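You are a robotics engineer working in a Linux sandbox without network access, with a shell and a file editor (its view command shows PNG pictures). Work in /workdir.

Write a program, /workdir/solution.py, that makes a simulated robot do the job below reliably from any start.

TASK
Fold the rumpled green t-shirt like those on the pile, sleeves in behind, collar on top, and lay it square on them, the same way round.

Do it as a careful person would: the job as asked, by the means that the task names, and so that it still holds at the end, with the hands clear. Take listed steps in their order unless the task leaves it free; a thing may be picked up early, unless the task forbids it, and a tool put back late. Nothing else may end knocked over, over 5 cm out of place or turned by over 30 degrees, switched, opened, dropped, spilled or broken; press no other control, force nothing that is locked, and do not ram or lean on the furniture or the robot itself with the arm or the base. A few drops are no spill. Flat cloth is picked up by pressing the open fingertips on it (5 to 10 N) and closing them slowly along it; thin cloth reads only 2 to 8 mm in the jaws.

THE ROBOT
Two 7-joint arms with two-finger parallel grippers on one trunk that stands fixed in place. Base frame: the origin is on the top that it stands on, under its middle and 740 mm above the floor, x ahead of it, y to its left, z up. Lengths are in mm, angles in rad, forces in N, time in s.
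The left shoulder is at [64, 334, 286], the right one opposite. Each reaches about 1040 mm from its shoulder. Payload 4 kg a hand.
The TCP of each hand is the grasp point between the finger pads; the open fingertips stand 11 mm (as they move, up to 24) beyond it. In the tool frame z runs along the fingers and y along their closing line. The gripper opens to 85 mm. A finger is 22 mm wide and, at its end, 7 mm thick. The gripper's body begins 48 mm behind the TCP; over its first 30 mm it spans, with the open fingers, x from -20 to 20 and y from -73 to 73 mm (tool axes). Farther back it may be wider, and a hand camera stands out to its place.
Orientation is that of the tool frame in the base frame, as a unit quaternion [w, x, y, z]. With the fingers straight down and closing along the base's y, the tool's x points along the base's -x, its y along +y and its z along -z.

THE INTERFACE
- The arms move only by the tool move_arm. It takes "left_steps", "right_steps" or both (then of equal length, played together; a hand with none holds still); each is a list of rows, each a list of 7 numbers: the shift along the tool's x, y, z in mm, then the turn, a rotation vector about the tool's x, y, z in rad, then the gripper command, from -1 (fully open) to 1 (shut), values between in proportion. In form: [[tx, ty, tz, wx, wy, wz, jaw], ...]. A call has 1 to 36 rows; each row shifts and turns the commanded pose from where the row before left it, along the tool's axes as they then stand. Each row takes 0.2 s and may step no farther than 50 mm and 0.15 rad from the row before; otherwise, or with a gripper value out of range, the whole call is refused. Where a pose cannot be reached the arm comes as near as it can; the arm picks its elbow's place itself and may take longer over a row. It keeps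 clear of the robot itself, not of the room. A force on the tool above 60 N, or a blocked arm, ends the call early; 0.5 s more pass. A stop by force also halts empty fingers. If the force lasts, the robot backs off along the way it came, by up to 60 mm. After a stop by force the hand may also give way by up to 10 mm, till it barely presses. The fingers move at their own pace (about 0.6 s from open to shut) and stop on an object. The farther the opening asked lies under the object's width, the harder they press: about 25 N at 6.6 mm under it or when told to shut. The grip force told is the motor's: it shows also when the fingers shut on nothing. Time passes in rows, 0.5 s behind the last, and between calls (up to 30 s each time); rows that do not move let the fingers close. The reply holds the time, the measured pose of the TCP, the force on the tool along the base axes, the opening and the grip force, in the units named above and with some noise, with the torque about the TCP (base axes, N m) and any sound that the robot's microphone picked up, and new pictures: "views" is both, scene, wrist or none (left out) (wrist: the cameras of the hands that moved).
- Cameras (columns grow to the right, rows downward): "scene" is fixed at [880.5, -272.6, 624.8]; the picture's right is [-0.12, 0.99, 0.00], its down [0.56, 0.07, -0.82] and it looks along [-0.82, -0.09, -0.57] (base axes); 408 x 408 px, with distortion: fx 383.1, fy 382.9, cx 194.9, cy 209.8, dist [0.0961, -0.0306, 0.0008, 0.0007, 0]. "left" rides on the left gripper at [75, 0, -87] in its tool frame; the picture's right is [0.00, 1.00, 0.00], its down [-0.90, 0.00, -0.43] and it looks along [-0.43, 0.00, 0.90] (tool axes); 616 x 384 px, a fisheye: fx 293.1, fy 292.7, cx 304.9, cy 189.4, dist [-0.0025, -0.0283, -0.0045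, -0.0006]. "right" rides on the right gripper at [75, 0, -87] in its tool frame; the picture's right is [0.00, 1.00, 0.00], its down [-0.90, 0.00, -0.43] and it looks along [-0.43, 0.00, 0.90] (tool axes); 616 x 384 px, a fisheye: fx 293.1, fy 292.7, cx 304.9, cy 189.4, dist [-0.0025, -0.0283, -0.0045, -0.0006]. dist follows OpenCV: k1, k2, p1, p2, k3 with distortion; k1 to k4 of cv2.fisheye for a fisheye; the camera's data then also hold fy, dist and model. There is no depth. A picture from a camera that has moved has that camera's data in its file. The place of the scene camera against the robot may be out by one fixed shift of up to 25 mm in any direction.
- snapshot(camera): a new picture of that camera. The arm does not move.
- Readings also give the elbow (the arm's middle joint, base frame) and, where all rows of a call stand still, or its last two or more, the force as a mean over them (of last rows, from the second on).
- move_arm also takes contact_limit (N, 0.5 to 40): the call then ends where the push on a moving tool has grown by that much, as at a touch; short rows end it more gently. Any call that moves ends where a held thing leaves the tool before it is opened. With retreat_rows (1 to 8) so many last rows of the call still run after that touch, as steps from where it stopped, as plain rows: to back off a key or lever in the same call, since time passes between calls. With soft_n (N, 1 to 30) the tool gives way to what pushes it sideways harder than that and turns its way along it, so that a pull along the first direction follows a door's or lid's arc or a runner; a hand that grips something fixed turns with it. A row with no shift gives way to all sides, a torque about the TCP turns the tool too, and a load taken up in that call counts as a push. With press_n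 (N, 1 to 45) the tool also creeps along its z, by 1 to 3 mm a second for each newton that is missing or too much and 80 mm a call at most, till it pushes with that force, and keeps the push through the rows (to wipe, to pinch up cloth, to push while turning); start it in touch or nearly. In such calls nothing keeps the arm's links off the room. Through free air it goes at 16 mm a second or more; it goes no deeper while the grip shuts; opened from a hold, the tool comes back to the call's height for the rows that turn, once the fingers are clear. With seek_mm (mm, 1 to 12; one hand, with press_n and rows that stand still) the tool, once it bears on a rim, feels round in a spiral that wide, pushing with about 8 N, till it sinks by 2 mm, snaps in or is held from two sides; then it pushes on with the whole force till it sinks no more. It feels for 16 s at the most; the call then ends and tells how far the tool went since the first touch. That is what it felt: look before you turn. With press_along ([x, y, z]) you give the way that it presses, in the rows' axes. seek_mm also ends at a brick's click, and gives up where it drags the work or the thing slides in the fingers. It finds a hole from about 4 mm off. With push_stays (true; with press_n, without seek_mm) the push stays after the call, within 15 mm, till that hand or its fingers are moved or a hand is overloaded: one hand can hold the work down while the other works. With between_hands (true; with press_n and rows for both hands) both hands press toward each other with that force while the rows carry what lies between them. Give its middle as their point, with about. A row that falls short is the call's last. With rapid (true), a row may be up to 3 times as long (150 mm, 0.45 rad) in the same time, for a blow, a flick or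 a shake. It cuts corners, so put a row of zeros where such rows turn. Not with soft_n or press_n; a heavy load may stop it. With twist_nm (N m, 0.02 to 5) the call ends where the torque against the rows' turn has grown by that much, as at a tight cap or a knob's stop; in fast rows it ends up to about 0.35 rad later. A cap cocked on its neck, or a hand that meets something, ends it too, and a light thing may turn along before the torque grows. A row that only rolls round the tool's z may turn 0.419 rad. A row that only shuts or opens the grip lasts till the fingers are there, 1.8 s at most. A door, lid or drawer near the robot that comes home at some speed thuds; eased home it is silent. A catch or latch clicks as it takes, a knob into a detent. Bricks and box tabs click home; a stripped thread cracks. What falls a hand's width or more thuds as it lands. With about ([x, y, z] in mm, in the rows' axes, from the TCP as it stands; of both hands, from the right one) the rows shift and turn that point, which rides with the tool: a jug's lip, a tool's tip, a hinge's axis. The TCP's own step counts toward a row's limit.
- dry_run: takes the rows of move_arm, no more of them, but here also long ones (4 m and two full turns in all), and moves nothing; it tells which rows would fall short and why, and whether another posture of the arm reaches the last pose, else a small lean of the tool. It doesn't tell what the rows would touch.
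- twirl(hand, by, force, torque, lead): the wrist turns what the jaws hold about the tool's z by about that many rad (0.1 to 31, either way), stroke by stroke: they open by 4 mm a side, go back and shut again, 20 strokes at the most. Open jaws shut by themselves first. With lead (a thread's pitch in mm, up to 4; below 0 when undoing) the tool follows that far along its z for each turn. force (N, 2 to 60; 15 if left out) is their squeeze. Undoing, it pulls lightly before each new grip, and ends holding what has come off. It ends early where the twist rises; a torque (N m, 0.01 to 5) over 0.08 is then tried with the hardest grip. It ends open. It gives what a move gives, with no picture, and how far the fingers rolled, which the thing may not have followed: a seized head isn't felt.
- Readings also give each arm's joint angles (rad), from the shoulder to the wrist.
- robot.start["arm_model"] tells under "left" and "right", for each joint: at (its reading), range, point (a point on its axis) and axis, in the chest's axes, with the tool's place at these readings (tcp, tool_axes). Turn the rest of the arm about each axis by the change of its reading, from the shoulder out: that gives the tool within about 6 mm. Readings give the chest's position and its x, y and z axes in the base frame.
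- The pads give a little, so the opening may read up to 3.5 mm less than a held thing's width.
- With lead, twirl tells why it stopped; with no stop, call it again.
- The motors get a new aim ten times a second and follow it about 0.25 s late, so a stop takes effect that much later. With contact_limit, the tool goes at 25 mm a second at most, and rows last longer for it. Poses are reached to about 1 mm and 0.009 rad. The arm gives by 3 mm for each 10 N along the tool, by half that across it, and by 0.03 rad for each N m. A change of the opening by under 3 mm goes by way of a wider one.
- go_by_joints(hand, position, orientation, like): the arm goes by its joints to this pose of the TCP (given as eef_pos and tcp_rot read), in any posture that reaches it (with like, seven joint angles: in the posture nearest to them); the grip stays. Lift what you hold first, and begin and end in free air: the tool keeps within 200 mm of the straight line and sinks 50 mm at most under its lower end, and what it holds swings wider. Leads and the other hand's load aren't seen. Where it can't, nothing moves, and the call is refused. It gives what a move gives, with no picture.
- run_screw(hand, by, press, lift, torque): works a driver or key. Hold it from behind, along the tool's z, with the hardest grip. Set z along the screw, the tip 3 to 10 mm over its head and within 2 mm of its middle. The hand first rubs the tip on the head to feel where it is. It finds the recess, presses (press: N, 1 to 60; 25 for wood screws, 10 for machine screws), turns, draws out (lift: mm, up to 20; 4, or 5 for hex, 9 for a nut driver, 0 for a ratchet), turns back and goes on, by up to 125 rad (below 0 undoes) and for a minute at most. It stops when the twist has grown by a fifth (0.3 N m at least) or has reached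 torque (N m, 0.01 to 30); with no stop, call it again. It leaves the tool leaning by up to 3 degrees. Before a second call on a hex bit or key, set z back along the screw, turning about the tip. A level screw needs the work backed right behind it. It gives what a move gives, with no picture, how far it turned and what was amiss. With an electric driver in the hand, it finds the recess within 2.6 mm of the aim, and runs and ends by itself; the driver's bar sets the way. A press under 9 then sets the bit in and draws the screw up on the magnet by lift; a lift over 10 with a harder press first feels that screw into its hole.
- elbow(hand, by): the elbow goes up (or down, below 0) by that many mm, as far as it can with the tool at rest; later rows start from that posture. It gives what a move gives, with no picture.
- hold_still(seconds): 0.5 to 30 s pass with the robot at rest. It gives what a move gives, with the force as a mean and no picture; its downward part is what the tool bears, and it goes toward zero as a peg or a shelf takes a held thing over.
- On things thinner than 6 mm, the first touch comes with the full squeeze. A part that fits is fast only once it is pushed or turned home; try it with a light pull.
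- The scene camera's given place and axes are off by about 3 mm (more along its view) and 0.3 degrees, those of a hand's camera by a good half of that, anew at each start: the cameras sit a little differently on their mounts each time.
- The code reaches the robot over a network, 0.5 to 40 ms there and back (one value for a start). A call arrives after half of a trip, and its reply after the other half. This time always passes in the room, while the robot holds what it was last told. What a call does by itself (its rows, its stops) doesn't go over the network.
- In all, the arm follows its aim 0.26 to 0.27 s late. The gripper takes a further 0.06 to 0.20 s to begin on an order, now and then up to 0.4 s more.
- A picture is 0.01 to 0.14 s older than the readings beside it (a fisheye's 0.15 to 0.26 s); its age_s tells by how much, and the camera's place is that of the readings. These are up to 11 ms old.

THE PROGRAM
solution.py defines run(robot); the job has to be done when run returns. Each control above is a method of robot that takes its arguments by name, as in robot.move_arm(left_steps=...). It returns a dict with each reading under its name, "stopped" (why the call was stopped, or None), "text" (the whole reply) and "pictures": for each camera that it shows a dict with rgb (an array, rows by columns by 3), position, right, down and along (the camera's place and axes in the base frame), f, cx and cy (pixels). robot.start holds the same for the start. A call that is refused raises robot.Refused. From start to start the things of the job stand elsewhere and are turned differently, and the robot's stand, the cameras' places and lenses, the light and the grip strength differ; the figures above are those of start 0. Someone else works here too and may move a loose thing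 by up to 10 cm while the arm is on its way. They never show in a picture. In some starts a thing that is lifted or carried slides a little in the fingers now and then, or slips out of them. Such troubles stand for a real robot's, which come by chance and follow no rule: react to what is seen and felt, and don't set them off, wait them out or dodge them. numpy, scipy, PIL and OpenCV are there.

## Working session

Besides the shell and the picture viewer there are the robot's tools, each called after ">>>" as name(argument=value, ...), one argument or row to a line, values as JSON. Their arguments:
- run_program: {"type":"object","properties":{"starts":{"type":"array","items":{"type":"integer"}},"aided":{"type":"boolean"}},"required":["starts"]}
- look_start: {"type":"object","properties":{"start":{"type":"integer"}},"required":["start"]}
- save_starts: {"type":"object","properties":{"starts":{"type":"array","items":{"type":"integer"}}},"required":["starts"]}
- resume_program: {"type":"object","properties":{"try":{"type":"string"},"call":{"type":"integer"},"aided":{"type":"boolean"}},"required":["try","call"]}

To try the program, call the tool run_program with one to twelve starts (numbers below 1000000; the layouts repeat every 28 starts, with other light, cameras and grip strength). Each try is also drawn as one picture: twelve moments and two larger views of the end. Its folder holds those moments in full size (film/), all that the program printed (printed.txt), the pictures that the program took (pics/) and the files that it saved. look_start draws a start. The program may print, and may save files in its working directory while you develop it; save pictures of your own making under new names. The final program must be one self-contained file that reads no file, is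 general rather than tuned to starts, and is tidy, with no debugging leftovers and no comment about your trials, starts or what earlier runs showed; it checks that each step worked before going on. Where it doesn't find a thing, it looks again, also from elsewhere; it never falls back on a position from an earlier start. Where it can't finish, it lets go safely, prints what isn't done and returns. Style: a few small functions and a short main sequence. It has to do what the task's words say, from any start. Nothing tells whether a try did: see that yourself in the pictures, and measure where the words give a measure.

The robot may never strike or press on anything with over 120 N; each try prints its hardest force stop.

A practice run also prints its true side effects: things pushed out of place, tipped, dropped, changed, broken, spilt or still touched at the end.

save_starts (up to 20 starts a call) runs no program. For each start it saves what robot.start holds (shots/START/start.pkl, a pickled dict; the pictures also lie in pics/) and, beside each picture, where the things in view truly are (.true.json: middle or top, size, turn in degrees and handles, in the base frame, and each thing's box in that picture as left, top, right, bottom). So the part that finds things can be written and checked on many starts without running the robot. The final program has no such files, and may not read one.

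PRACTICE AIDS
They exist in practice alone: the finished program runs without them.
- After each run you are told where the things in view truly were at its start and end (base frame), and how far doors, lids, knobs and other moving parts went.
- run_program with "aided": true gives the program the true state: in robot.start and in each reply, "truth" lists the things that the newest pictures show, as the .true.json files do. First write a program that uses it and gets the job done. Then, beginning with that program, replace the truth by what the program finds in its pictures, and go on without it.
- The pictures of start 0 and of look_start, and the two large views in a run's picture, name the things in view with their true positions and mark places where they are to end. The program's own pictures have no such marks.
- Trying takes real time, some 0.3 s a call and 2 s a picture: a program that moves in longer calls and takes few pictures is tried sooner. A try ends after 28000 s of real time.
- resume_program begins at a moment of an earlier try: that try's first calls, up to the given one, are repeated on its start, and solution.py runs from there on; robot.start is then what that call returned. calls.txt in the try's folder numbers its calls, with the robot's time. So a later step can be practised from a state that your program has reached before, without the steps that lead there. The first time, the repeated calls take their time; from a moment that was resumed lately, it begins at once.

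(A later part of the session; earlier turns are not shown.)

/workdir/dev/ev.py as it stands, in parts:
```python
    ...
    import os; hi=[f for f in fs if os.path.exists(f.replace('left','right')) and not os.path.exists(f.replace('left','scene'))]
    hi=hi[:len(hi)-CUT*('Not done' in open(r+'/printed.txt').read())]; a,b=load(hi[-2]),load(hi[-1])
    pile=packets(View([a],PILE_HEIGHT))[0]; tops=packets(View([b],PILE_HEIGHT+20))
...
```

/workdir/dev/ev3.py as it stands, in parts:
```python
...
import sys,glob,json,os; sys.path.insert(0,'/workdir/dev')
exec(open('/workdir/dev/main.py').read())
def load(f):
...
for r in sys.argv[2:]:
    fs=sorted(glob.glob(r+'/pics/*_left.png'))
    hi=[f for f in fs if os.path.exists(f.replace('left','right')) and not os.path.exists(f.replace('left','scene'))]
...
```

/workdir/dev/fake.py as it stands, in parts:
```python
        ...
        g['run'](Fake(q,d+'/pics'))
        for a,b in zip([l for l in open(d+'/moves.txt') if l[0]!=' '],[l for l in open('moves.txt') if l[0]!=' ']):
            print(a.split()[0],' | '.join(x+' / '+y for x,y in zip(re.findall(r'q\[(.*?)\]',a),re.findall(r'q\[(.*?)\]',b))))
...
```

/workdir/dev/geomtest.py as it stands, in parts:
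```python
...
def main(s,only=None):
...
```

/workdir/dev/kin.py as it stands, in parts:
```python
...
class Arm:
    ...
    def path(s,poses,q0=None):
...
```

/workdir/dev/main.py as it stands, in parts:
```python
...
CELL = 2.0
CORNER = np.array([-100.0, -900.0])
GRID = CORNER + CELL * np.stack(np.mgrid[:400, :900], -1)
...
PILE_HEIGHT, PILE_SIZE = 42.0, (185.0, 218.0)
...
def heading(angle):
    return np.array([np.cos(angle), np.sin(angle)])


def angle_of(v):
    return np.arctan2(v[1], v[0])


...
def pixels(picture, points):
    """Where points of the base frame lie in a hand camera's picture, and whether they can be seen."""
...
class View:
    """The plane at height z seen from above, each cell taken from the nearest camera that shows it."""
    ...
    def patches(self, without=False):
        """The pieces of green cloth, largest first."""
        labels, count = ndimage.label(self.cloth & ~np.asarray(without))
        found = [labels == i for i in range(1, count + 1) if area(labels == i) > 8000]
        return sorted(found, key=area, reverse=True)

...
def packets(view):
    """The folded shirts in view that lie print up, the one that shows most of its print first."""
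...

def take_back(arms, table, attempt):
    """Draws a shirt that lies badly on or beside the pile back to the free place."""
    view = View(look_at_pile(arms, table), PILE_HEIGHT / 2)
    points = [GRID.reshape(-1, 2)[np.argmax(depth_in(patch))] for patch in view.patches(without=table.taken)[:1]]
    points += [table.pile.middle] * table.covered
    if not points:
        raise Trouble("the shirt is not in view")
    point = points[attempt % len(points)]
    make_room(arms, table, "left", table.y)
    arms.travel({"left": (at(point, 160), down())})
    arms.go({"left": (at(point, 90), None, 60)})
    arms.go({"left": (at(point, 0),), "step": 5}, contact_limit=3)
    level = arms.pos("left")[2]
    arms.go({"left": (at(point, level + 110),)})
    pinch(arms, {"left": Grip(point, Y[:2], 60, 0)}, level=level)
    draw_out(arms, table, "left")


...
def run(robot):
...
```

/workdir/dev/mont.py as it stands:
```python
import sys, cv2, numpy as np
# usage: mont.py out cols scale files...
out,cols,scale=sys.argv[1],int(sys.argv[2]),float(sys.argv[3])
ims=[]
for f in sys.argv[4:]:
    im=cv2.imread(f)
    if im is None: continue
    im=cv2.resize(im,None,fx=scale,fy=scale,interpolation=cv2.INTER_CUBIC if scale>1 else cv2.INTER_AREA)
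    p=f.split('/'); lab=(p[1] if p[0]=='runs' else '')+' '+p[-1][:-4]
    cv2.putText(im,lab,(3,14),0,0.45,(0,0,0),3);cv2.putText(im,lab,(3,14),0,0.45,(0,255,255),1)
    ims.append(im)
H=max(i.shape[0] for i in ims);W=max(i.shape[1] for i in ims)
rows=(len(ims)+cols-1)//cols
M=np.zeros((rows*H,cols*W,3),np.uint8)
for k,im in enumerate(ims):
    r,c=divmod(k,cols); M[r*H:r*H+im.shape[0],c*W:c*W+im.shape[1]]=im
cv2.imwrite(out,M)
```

```bash
cd /workdir; python3 dev/mont.py /tmp/a.png 5 0.5 runs/034_start33/v{06,07,08,09,10,11,13,14,15,16,17,18,19}_*.png runs/034_start35/v{06,07}_*.png runs/034_start80/v{16,17,18,19,20,21,24,25,26,27}_*.png
```

```text
(no output)
```

View /tmp/a.png

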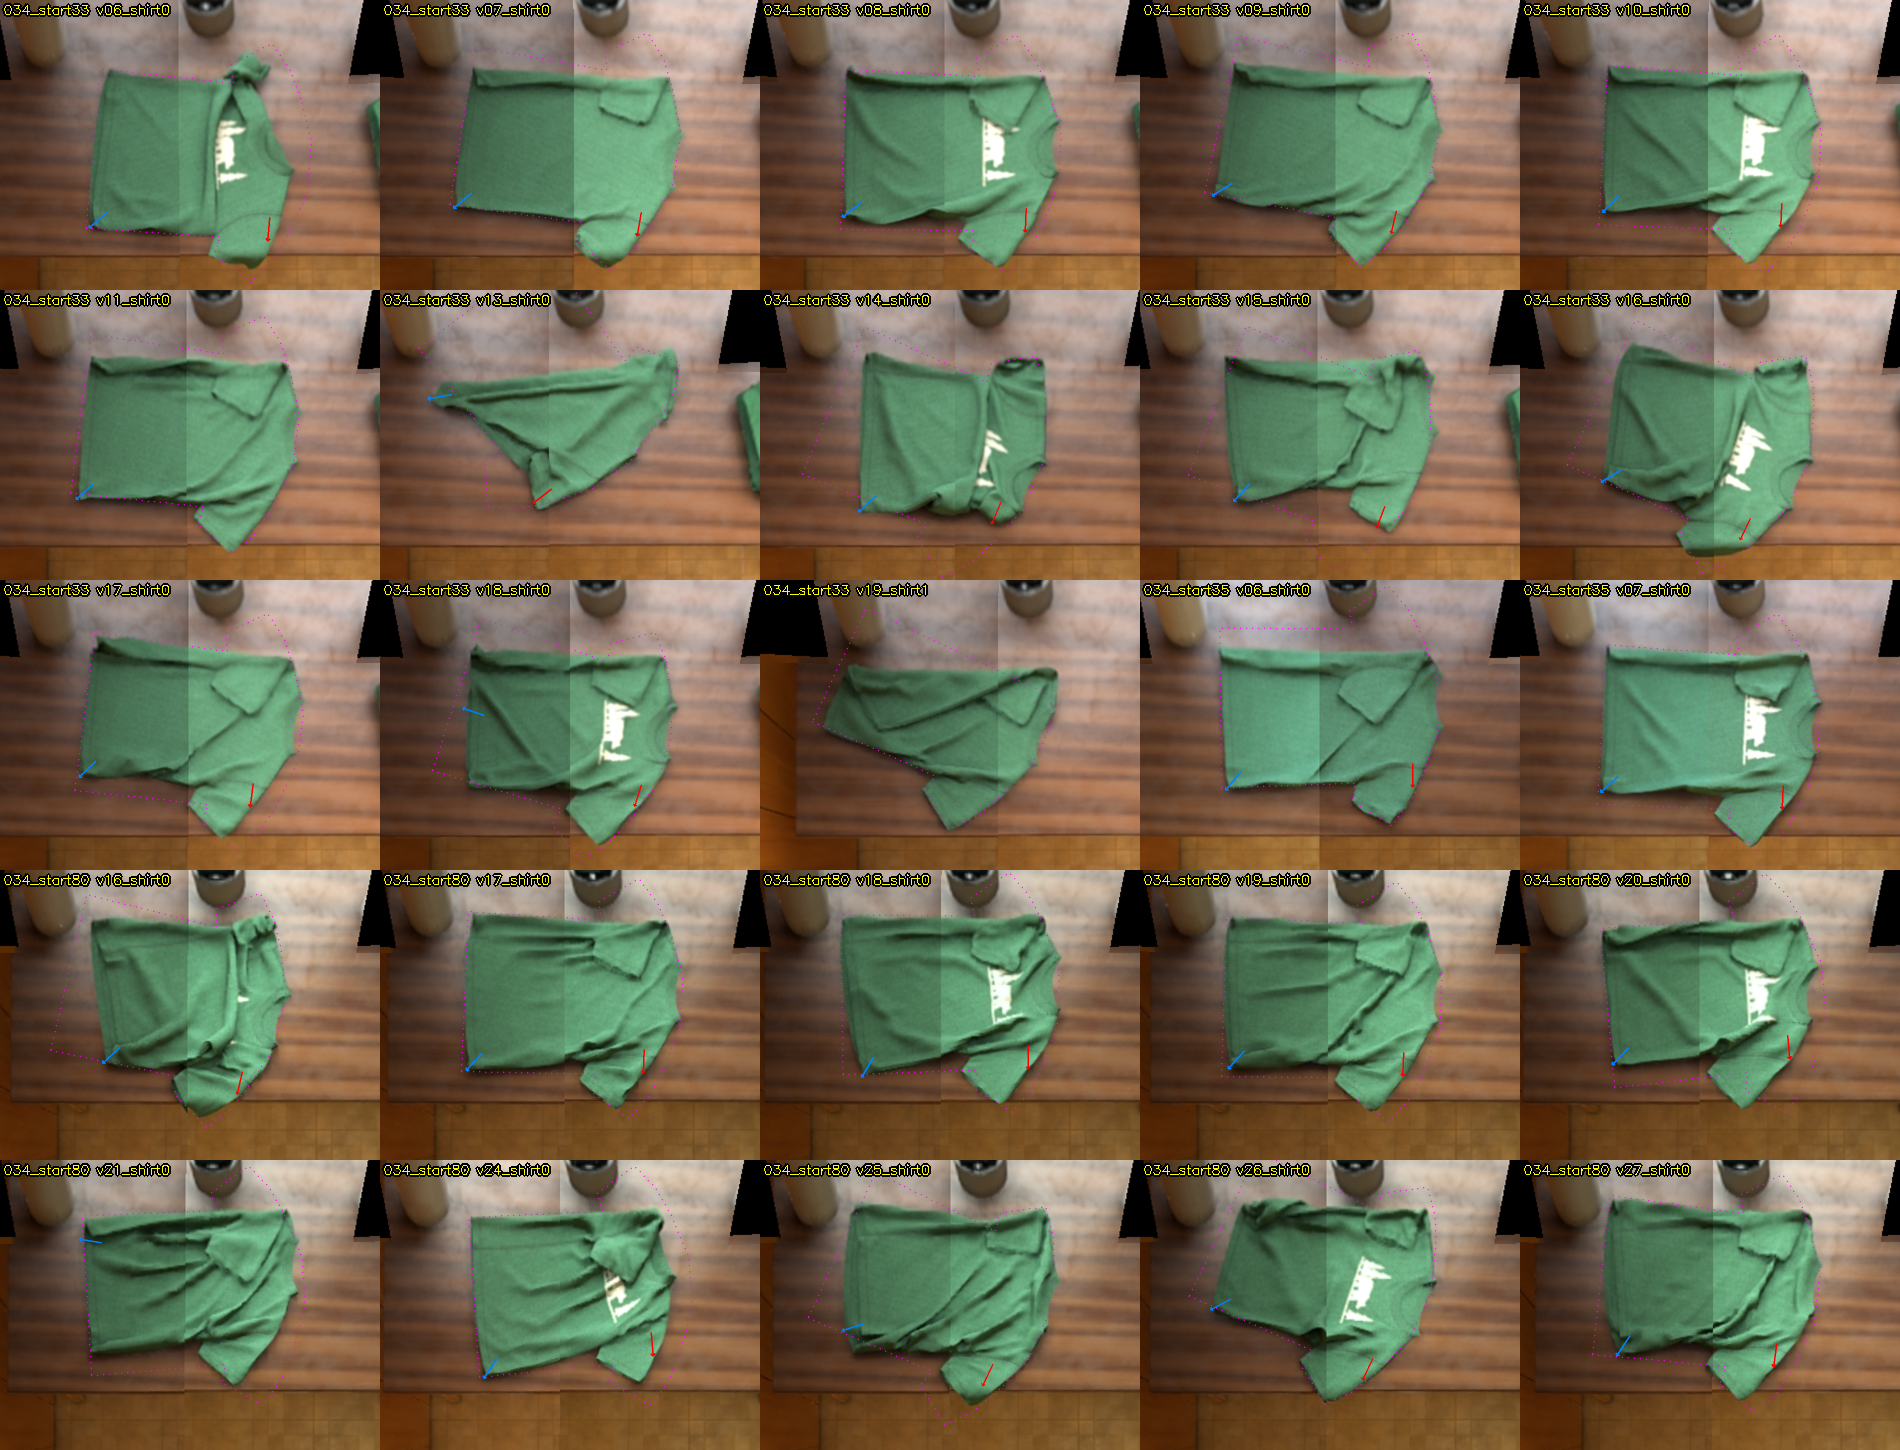

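```bash
cd /workdir; cat > dev/coll.py <<'E'
# collects the views taken after each step in the given runs -> /tmp/views.pkl
import sys,glob,json,os,re,pickle
exec(open('/workdir/dev/main.py').read())
def load(f):
    d=json.load(open(f[:-4]+'.json')); d={k:np.array(v) if isinstance(v,list) else v for k,v in d.items()}; d['rgb']=cv2.imread(f)[...,::-1].copy(); return d
out=[]
for r in sys.argv[1:]:
    fs=sorted(glob.glob(r+'/pics/*_left.png'))
    hi=[f for f in fs if os.path.exists(f.replace('left','right')) and not os.path.exists(f.replace('left','scene'))]
    txt=open(r+'/printed.txt').read()
    ev=[(int(m.group(1)),m.group(2),m.group(3)) for m in re.finditer(r'\[(\d+)\] (v\d+_\w+)[^\[\n]*?(?:-> (\w+)|(?=\[)|$)',txt,re.M)]
    looks=[int(l.split()[0]) for l in open(r+'/moves.txt') if re.match(r'\d+ move_ 2 ',l) and len(re.findall(r' 42\d\] w8',l))==2]
    if len(looks)!=len(hi): print('mismatch',r,len(looks),len(hi)); continue
    front={4:387,24:437,26:437}.get(int(r.split('start')[1])%28,487); last=None
    for n,name,step in ev:
        if step is None: continue
        f=hi[looks.index(n)]; v=View([load(f),load(f.replace('left','right'))])
        ps=v.patches()
        if step!='take_back' and ps:
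            p=min(ps,key=lambda p:GRID[p][:,1].mean())
            out.append(dict(run=r[5:],name=name,last=last,step=step,front=front,rgb=v.rgb[40:330],pale=np.packbits(v.pale),patch=np.packbits(p)))
        last=step
pickle.dump(out,open('/tmp/views.pkl','wb')); print(len(out))
E
python3 dev/coll.py runs/029_* runs/030_* runs/033_* runs/034_*
```

```text
250
```

```bash
cd /workdir; python3 dev/mont.py /tmp/a.png 3 1.0 runs/034_start33/v{07,08,10}_*.png runs/034_start80/v{18,19,21}_*.png; ls runs/034_start80/film
```

```text
00_0s.png
01_76s.png
02_123s.png
03_247s.png
04_313s.png
05_393s.png
06_483s.png
07_604s.png
08_680s.png
09_878s.png
10_998s.png
11_1083s.png
```

View /tmp/a.png

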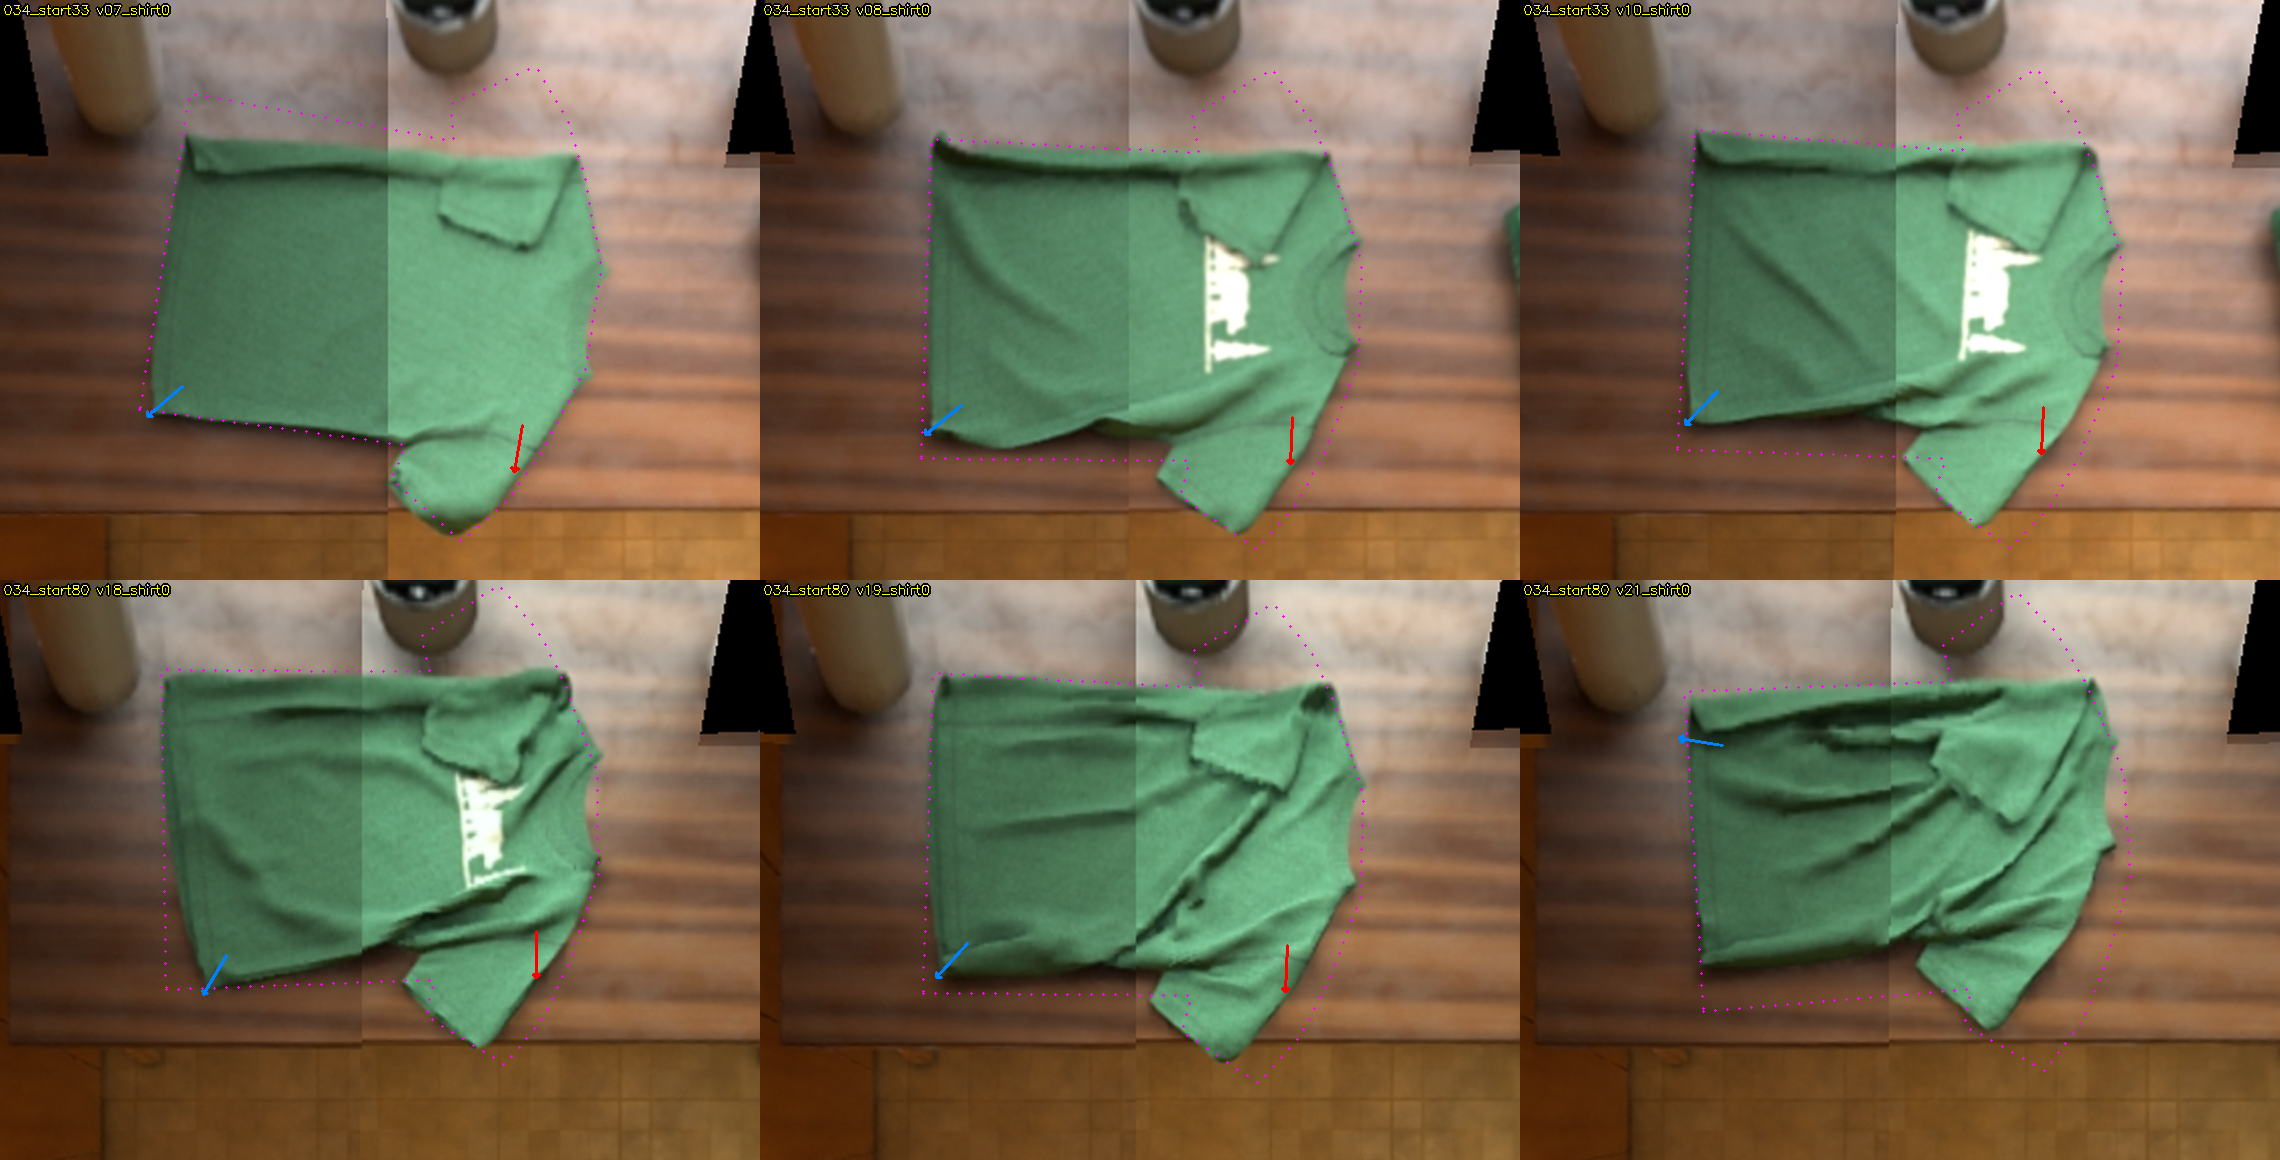

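```bash
cd /workdir; cat > /tmp/z.py <<'E'
import sys,glob,json,os,re
exec(open('/workdir/dev/main.py').read())
def load(f):
    d=json.load(open(f[:-4]+'.json')); d={k:np.array(v) if isinstance(v,list) else v for k,v in d.items()}; d['rgb']=cv2.imread(f)[...,::-1].copy(); return d
T=[]
for a in sys.argv[1:]:
    r,idx=a.split(':'); fs=sorted(glob.glob('runs/'+r+'/pics/*_left.png'))
    hi=[f for f in fs if os.path.exists(f.replace('left','right')) and not os.path.exists(f.replace('left','scene'))]
    for i in map(int,idx.split(',')):
        f=hi[i-1]; P=[load(f),load(f.replace('left','right'))]; p=min(View(P).patches(),key=lambda p:GRID[p][:,1].mean()); m=GRID[p].mean(0)
        g=np.stack(np.mgrid[-190:230:1/1.3,-260:240:1/1.3],-1)+m; u,v,s=pixels(P[1],np.dstack([g,np.full(g.shape[:2],5)]))
        im=cv2.remap(P[1]['rgb'],u,v,cv2.INTER_CUBIC)[...,1].astype('f'); hp=np.clip(128+900*(np.log(cv2.GaussianBlur(im,(0,0),1.3)+5)-np.log(cv2.GaussianBlur(im,(0,0),7)+5)),0,255).astype('uint8')
        cv2.putText(hp,'%s v%d'%(r,i),(4,16),0,0.6,255,2); T.append(hp)
cv2.imwrite('/tmp/a.png',np.vstack([np.hstack(T[i:i+3]) for i in range(0,len(T),3)]))
E
python3 /tmp/z.py 034_start80:17,18,19,20,21,24 034_start33:7,8,10
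```

```text
(no output)
```

View /tmp/a.png

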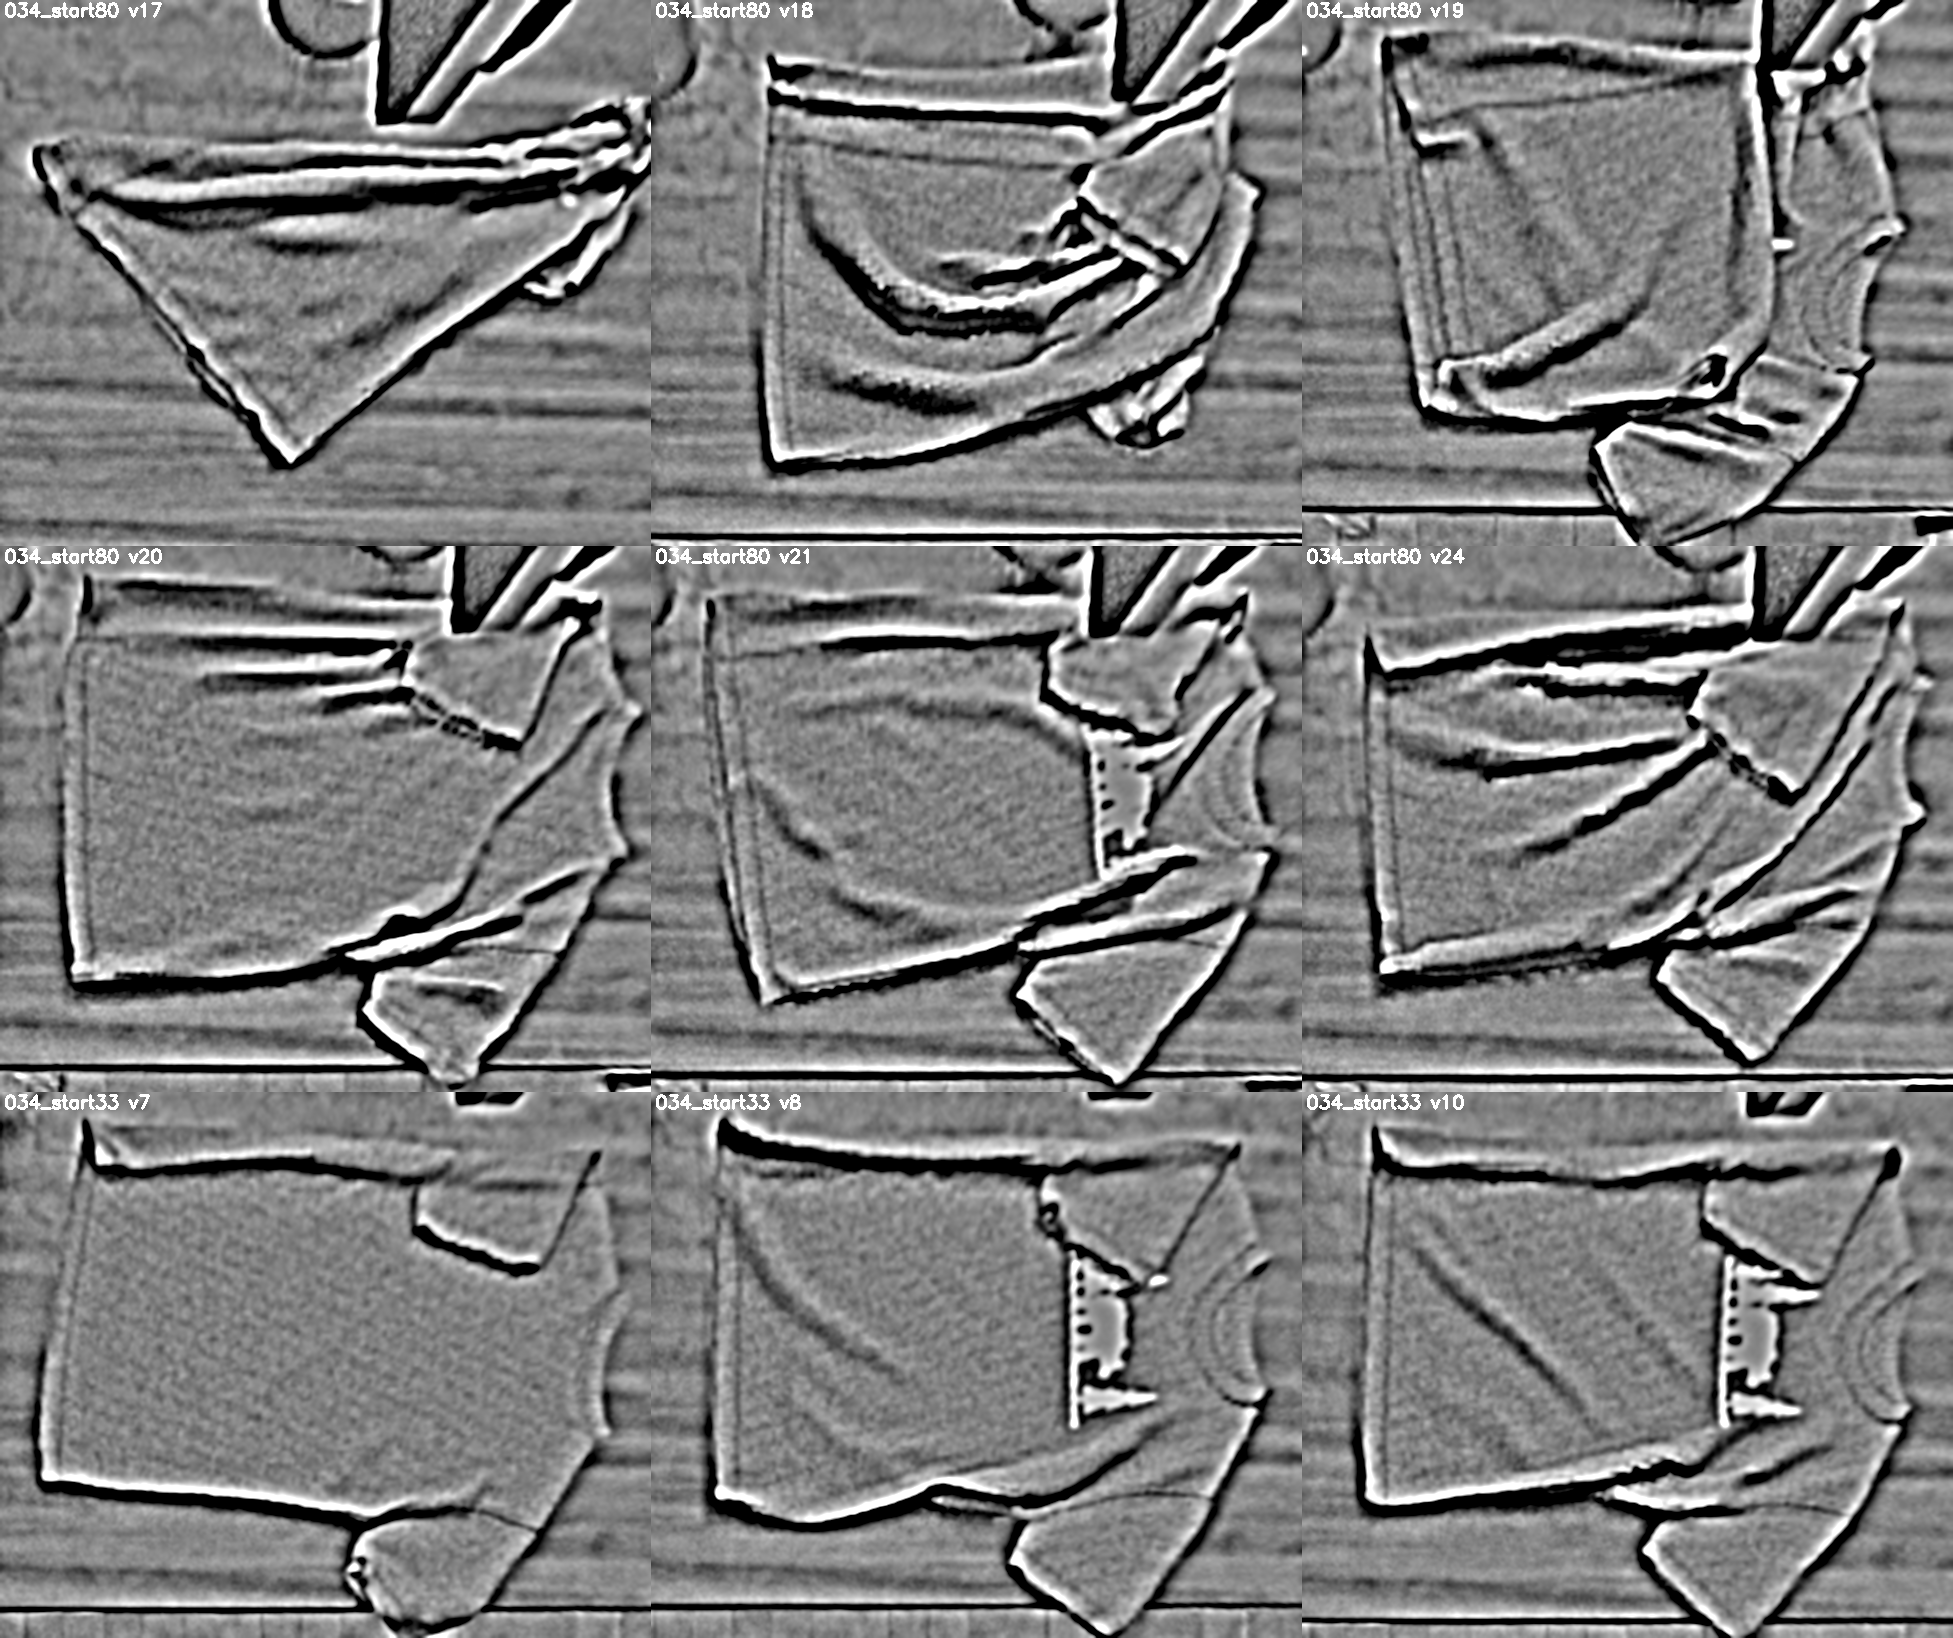

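```bash
cd /workdir; cat > dev/ev3.py <<'E'
# every lay of the given runs in the pile's frame: flat | near fold | strip | hem half laid | result
import sys,glob,json,os; sys.path.insert(0,'/workdir/dev')
exec(open('/workdir/dev/main.py').read())
def load(f):
    d=json.load(open(f[:-4]+'.json')); d={k:np.array(v) if isinstance(v,list) else v for k,v in d.items()}; d['rgb']=cv2.imread(f)[...,::-1].copy(); return d
K=0.8
def ortho(p,mid,ang,z,R=170,k=K):
    g=np.stack(np.mgrid[-R:R:1/k,-R:R:1/k],-1); P=mid+g[...,:1]*heading(ang)+g[...,1:]*heading(ang+np.pi/2)
    u,v,s=pixels(p,np.dstack([P,np.full(P.shape[:2],z)])); im=cv2.remap(p['rgb'],u,v,cv2.INTER_CUBIC)
    cv2.rectangle(im,(int((170-90)*k),int((170-104)*k)),(int((170+90)*k),int((170+104)*k)),(255,0,255),1); return im
def flat(f):
    v=View([load(f),load(f.replace('left','right'))]); m=GRID[min(v.patches(),key=lambda p:GRID[p][:,1].mean())].mean(0)
    P=np.stack(np.mgrid[-200:230:430/272,-260:260:430/272],-1)[:272]+m
    return cv2.remap(v.rgb,((P[...,1]-CORNER[1])/CELL).astype('f'),((P[...,0]-CORNER[0])/CELL).astype('f'),cv2.INTER_CUBIC)
rows=[]
for r in sys.argv[2:]:
    fs=sorted(glob.glob(r+'/pics/*_left.png'))
    hi=[f for f in fs if os.path.exists(f.replace('left','right')) and not os.path.exists(f.replace('left','scene'))]
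    for i in range(4,len(hi)-1):
        seq=[f for f in fs if hi[i]<f<hi[i+1]]
        if len(seq)<8: continue
        pile=packets(View([load(hi[i])],PILE_HEIGHT))[0]; ang=angle_of(-pile.toward_collar)
        ims=[flat(f) for f in hi[i-3:i]]+[ortho(load(seq[j].replace('left',h)),pile.middle,ang,PILE_HEIGHT+z) for j,h,z in ((5,'left',8),(9,'left',25))]+[ortho(load(hi[i+1]),pile.middle,ang,PILE_HEIGHT+22)]
        t=np.hstack(ims).copy(); cv2.putText(t,r[5:],(4,14),0,0.5,(255,255,0),1); rows.append(t)
cv2.imwrite(sys.argv[1],np.vstack(rows)[...,::-1])
E
python3 dev/ev3.py /tmp/a.png runs/034_start{41,77,29}; python3 dev/ev3.py /tmp/b.png runs/034_start{30,35,72,80}
```

```text
(no output)
```

View /tmp/a.png

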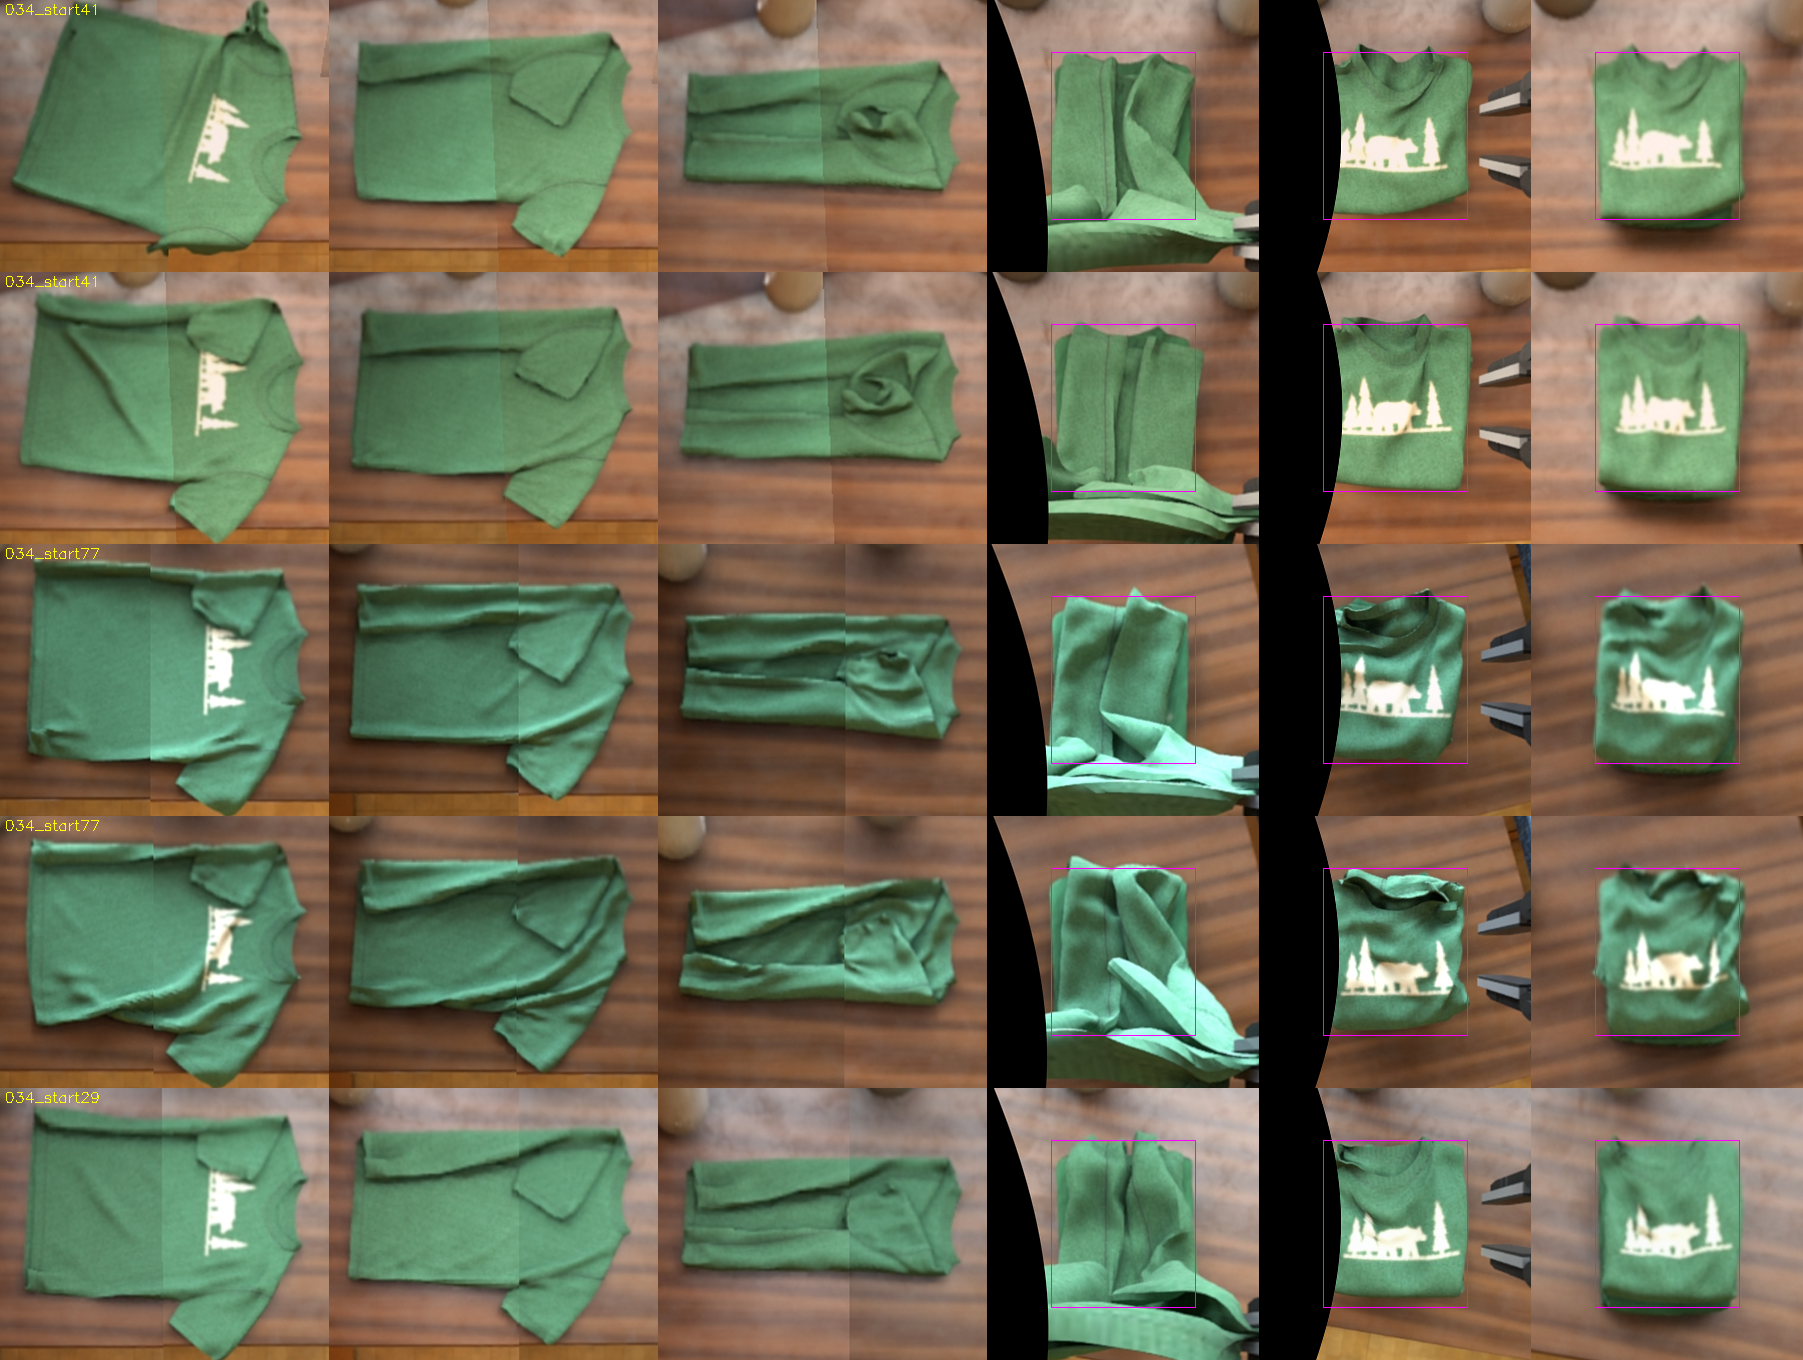

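View /tmp/b.png

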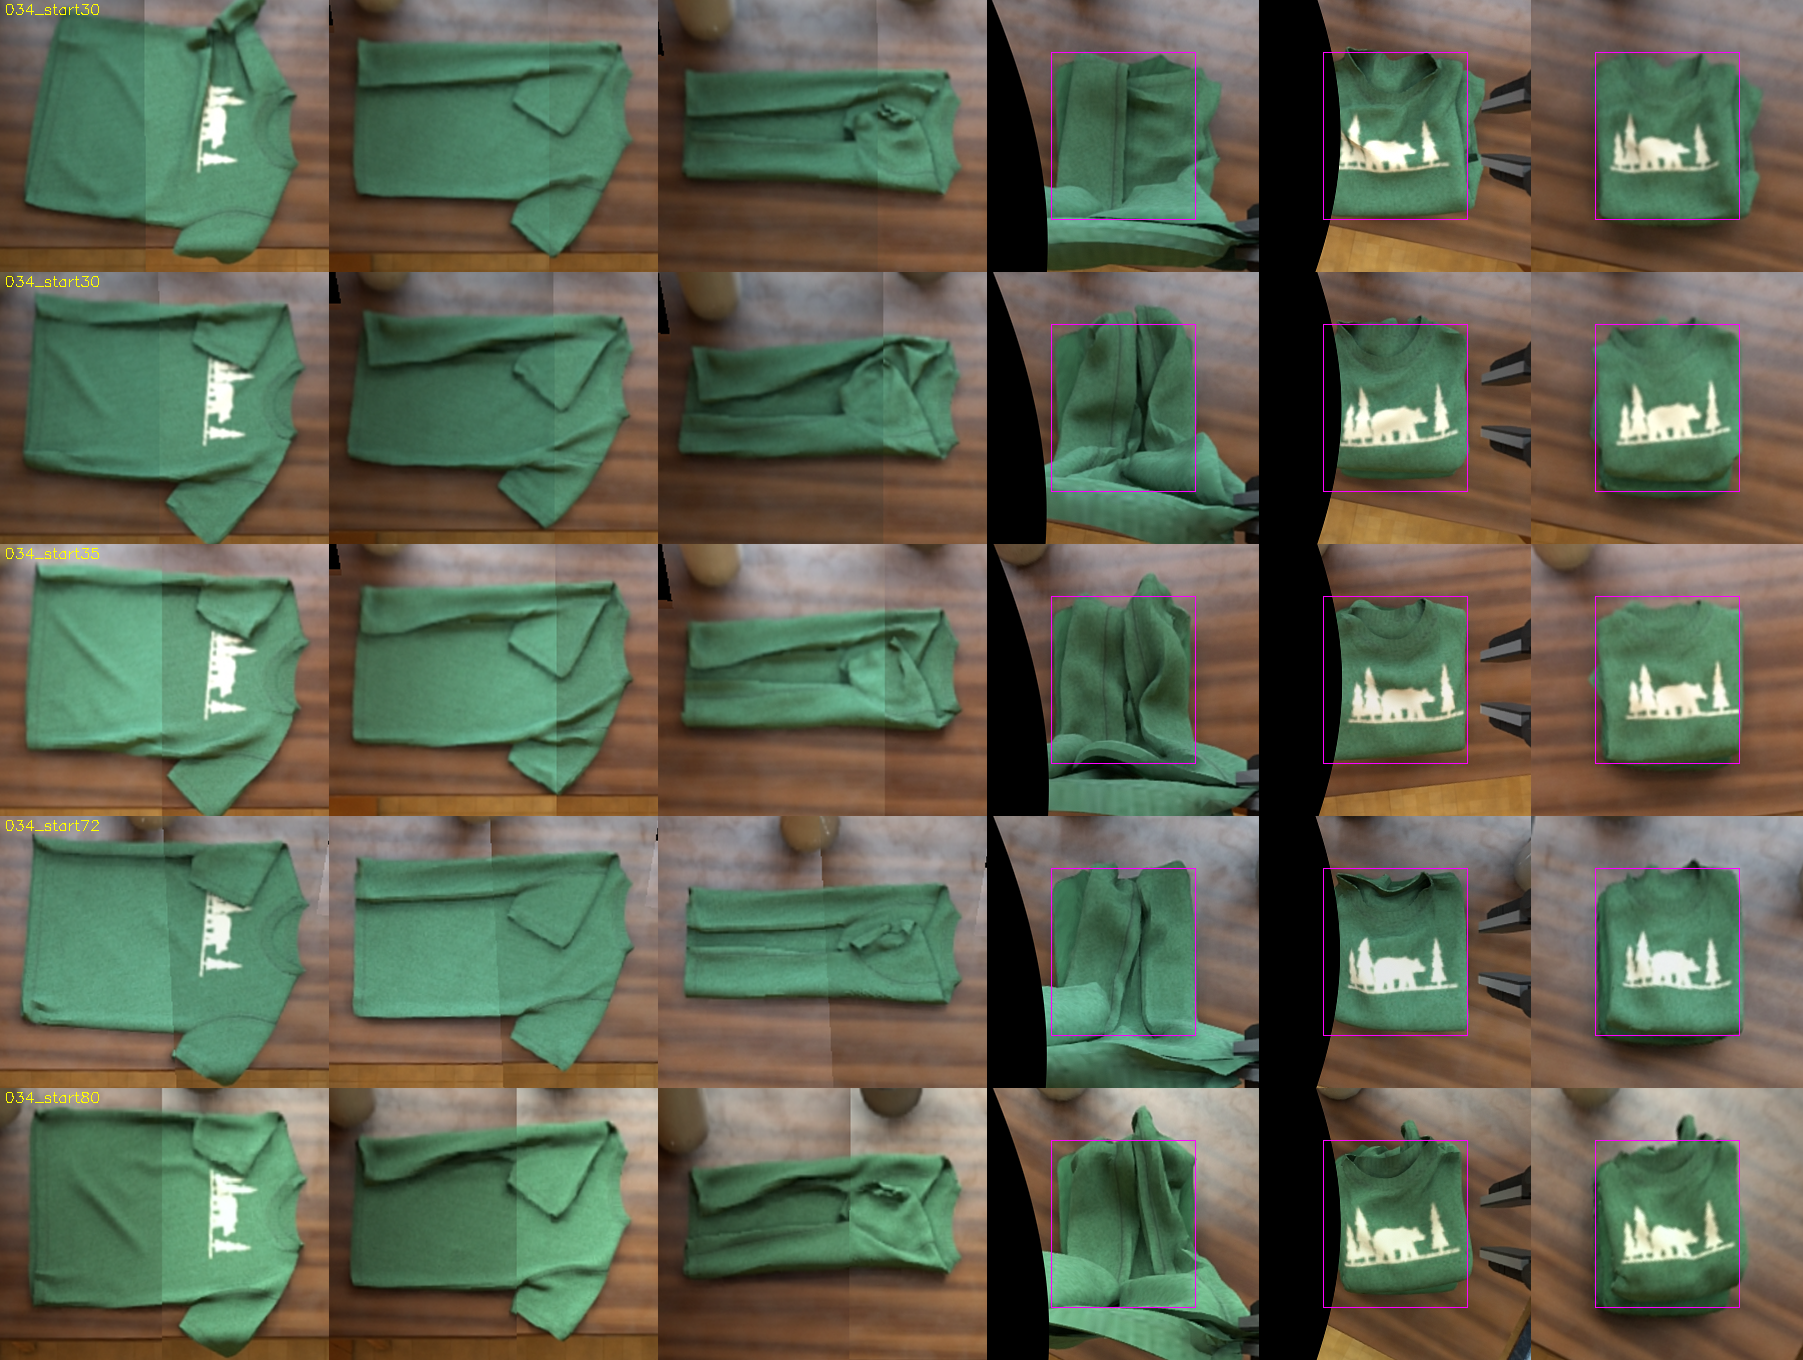

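```bash
cd /workdir; cat > /tmp/h.py <<'E'
import sys,glob,os,subprocess
F=[]
for r in sys.argv[2:]:
    r='runs/'+r; fs=sorted(glob.glob(r+'/pics/*_left.png'))
    hi=[f for f in fs if os.path.exists(f.replace('left','right')) and not os.path.exists(f.replace('left','scene'))]
    for i in range(4,len(hi)-1):
        seq=[f for f in fs if hi[i]<f<hi[i+1]]
        if len(seq)>=8:
            F+=[seq[0],seq[2],seq[2].replace('left','scene'),seq[4],seq[5]]; break
subprocess.run(['python3','dev/mont.py',sys.argv[1],'5','0.66',*F])
E
python3 /tmp/h.py /tmp/a.png 034_start30 033_start76 034_start80 033_start42 034_start41 034_start72; grep -A8 "^84 " runs/034_start30/moves.txt | cut -c1-240
```

```text
84 move_ 13 rt87 t272.2  l [182  11  28] w4.7 F[0.4 1.7 8.1] q[ 1.4  0.6  0.1  2.4  0.2  0.  -1.5] e[111 108 641] r [331   7  28] w6.7 F[-0.3  2.4  8.9] q[ 0.9  0.8 -0.   1.7 -0.   0.8 -0.9] e[ 251 -101  584]
85 move_ 13 rt79 t275.4  l [291 106 446] w4.4 F[ 0.1 -0.4 -0.8] q[ 1.  -0.1  0.1  1.5  0.1  1.6 -0.4] e[ 50 354 704] r [422  41 445] w5.3 F[-0.1  0.4  0. ] q[ 0.7  0.5  0.1  0.7 -0.2  1.9 -1.2] e[ 223 -192  648]
86 move_ 15 rt75 t279.2  l [342 532 462] w4.4 F[ 0.6 -1.4 -0.1] q[ 1.4 -0.5  1.4  1.2  0.4  1.9  1.5] e[ 44 530 654] r [365 378 460] w4.7 F[-0.5  0.6 -0.4] q[ 1.2  0.8  0.2  0.4 -0.3  1.3 -2.4] e[175 -65 590]
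87 move_ 9 rt43 t281.7  l [240 512 460] w4.4 F[ 0.6 -0.1 -0.3] q[ 1.  -0.5  1.   1.5  0.4  1.9  1.5] e[-60 511 648] r [268 358 456] w4.7 F[ 0.  -0.3 -1.2] q[ 1.3  0.7  0.2  0.4 -0.2  1.5 -2.6] e[144 -65 601]
88 move_ 12 rt59 t285.2  l [440 552 256] w4.4 F[-0.3 -0.2 -0.8] q[ 1.7 -0.8  1.7  1.6  0.6  1.4  1.3] e[118 610 592] r [464 400 253] w4.7 F[ 1.   0.1 -0.5] q[ 1.1  1.1  0.2  0.4 -0.3  1.2 -2.3] e[246 -17 486]
89 move_ 10 rt65 t288.7  l [258 515  90] w4.4 F[ 1.1 -0.2  0.1] q[ 1.4 -0.8  1.8  2.3  0.9  0.9  1.2] e[ 19 628 581] r [286 372  89] w4.7 F[0.6 0.6 0.5] q[ 1.2  1.2  0.2  0.4 -0.3  1.4 -2.5] e[195  45 422]
90 move_ 2 rt26 t290.1  l [258 515  90] w26.5 F[-0.4  0.   0.4] q[ 1.4 -0.8  1.8  2.3  0.9  0.9  1.2] e[ 19 628 581] r [286 372  88] w25.6 F[-0.4  0.1 -0.1] q[ 1.2  1.2  0.2  0.4 -0.3  1.4 -2.5] e[195  45 422]
91 move_ 2 rt20 t291.3  l [219 508  93] w26.5 F[-0.4 -0.3 -0.7] q[ 1.5 -0.8  1.9  2.2  0.8  1.1  1.2] e[ 48 633 577] r [249 362  93] w25.6 F[-0.7 -0.1 -1. ] q[ 1.2  1.3  0.1  0.4 -0.4  1.5 -2.5] e[212  40 411]
92 move_ 4 rt22 t292.9  l [310 526 196] w26.5 F[ 0.3 -0.3  1.5] q[ 1.3 -0.7  1.6  2.   0.6  1.2  1.4] e[  8 590 614] r [337 379 194] w25.6 F[0.8 0.2 0.2] q[ 1.2  1.1  0.2  0.4 -0.2  1.4 -2.5] e[201  20 472]
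```

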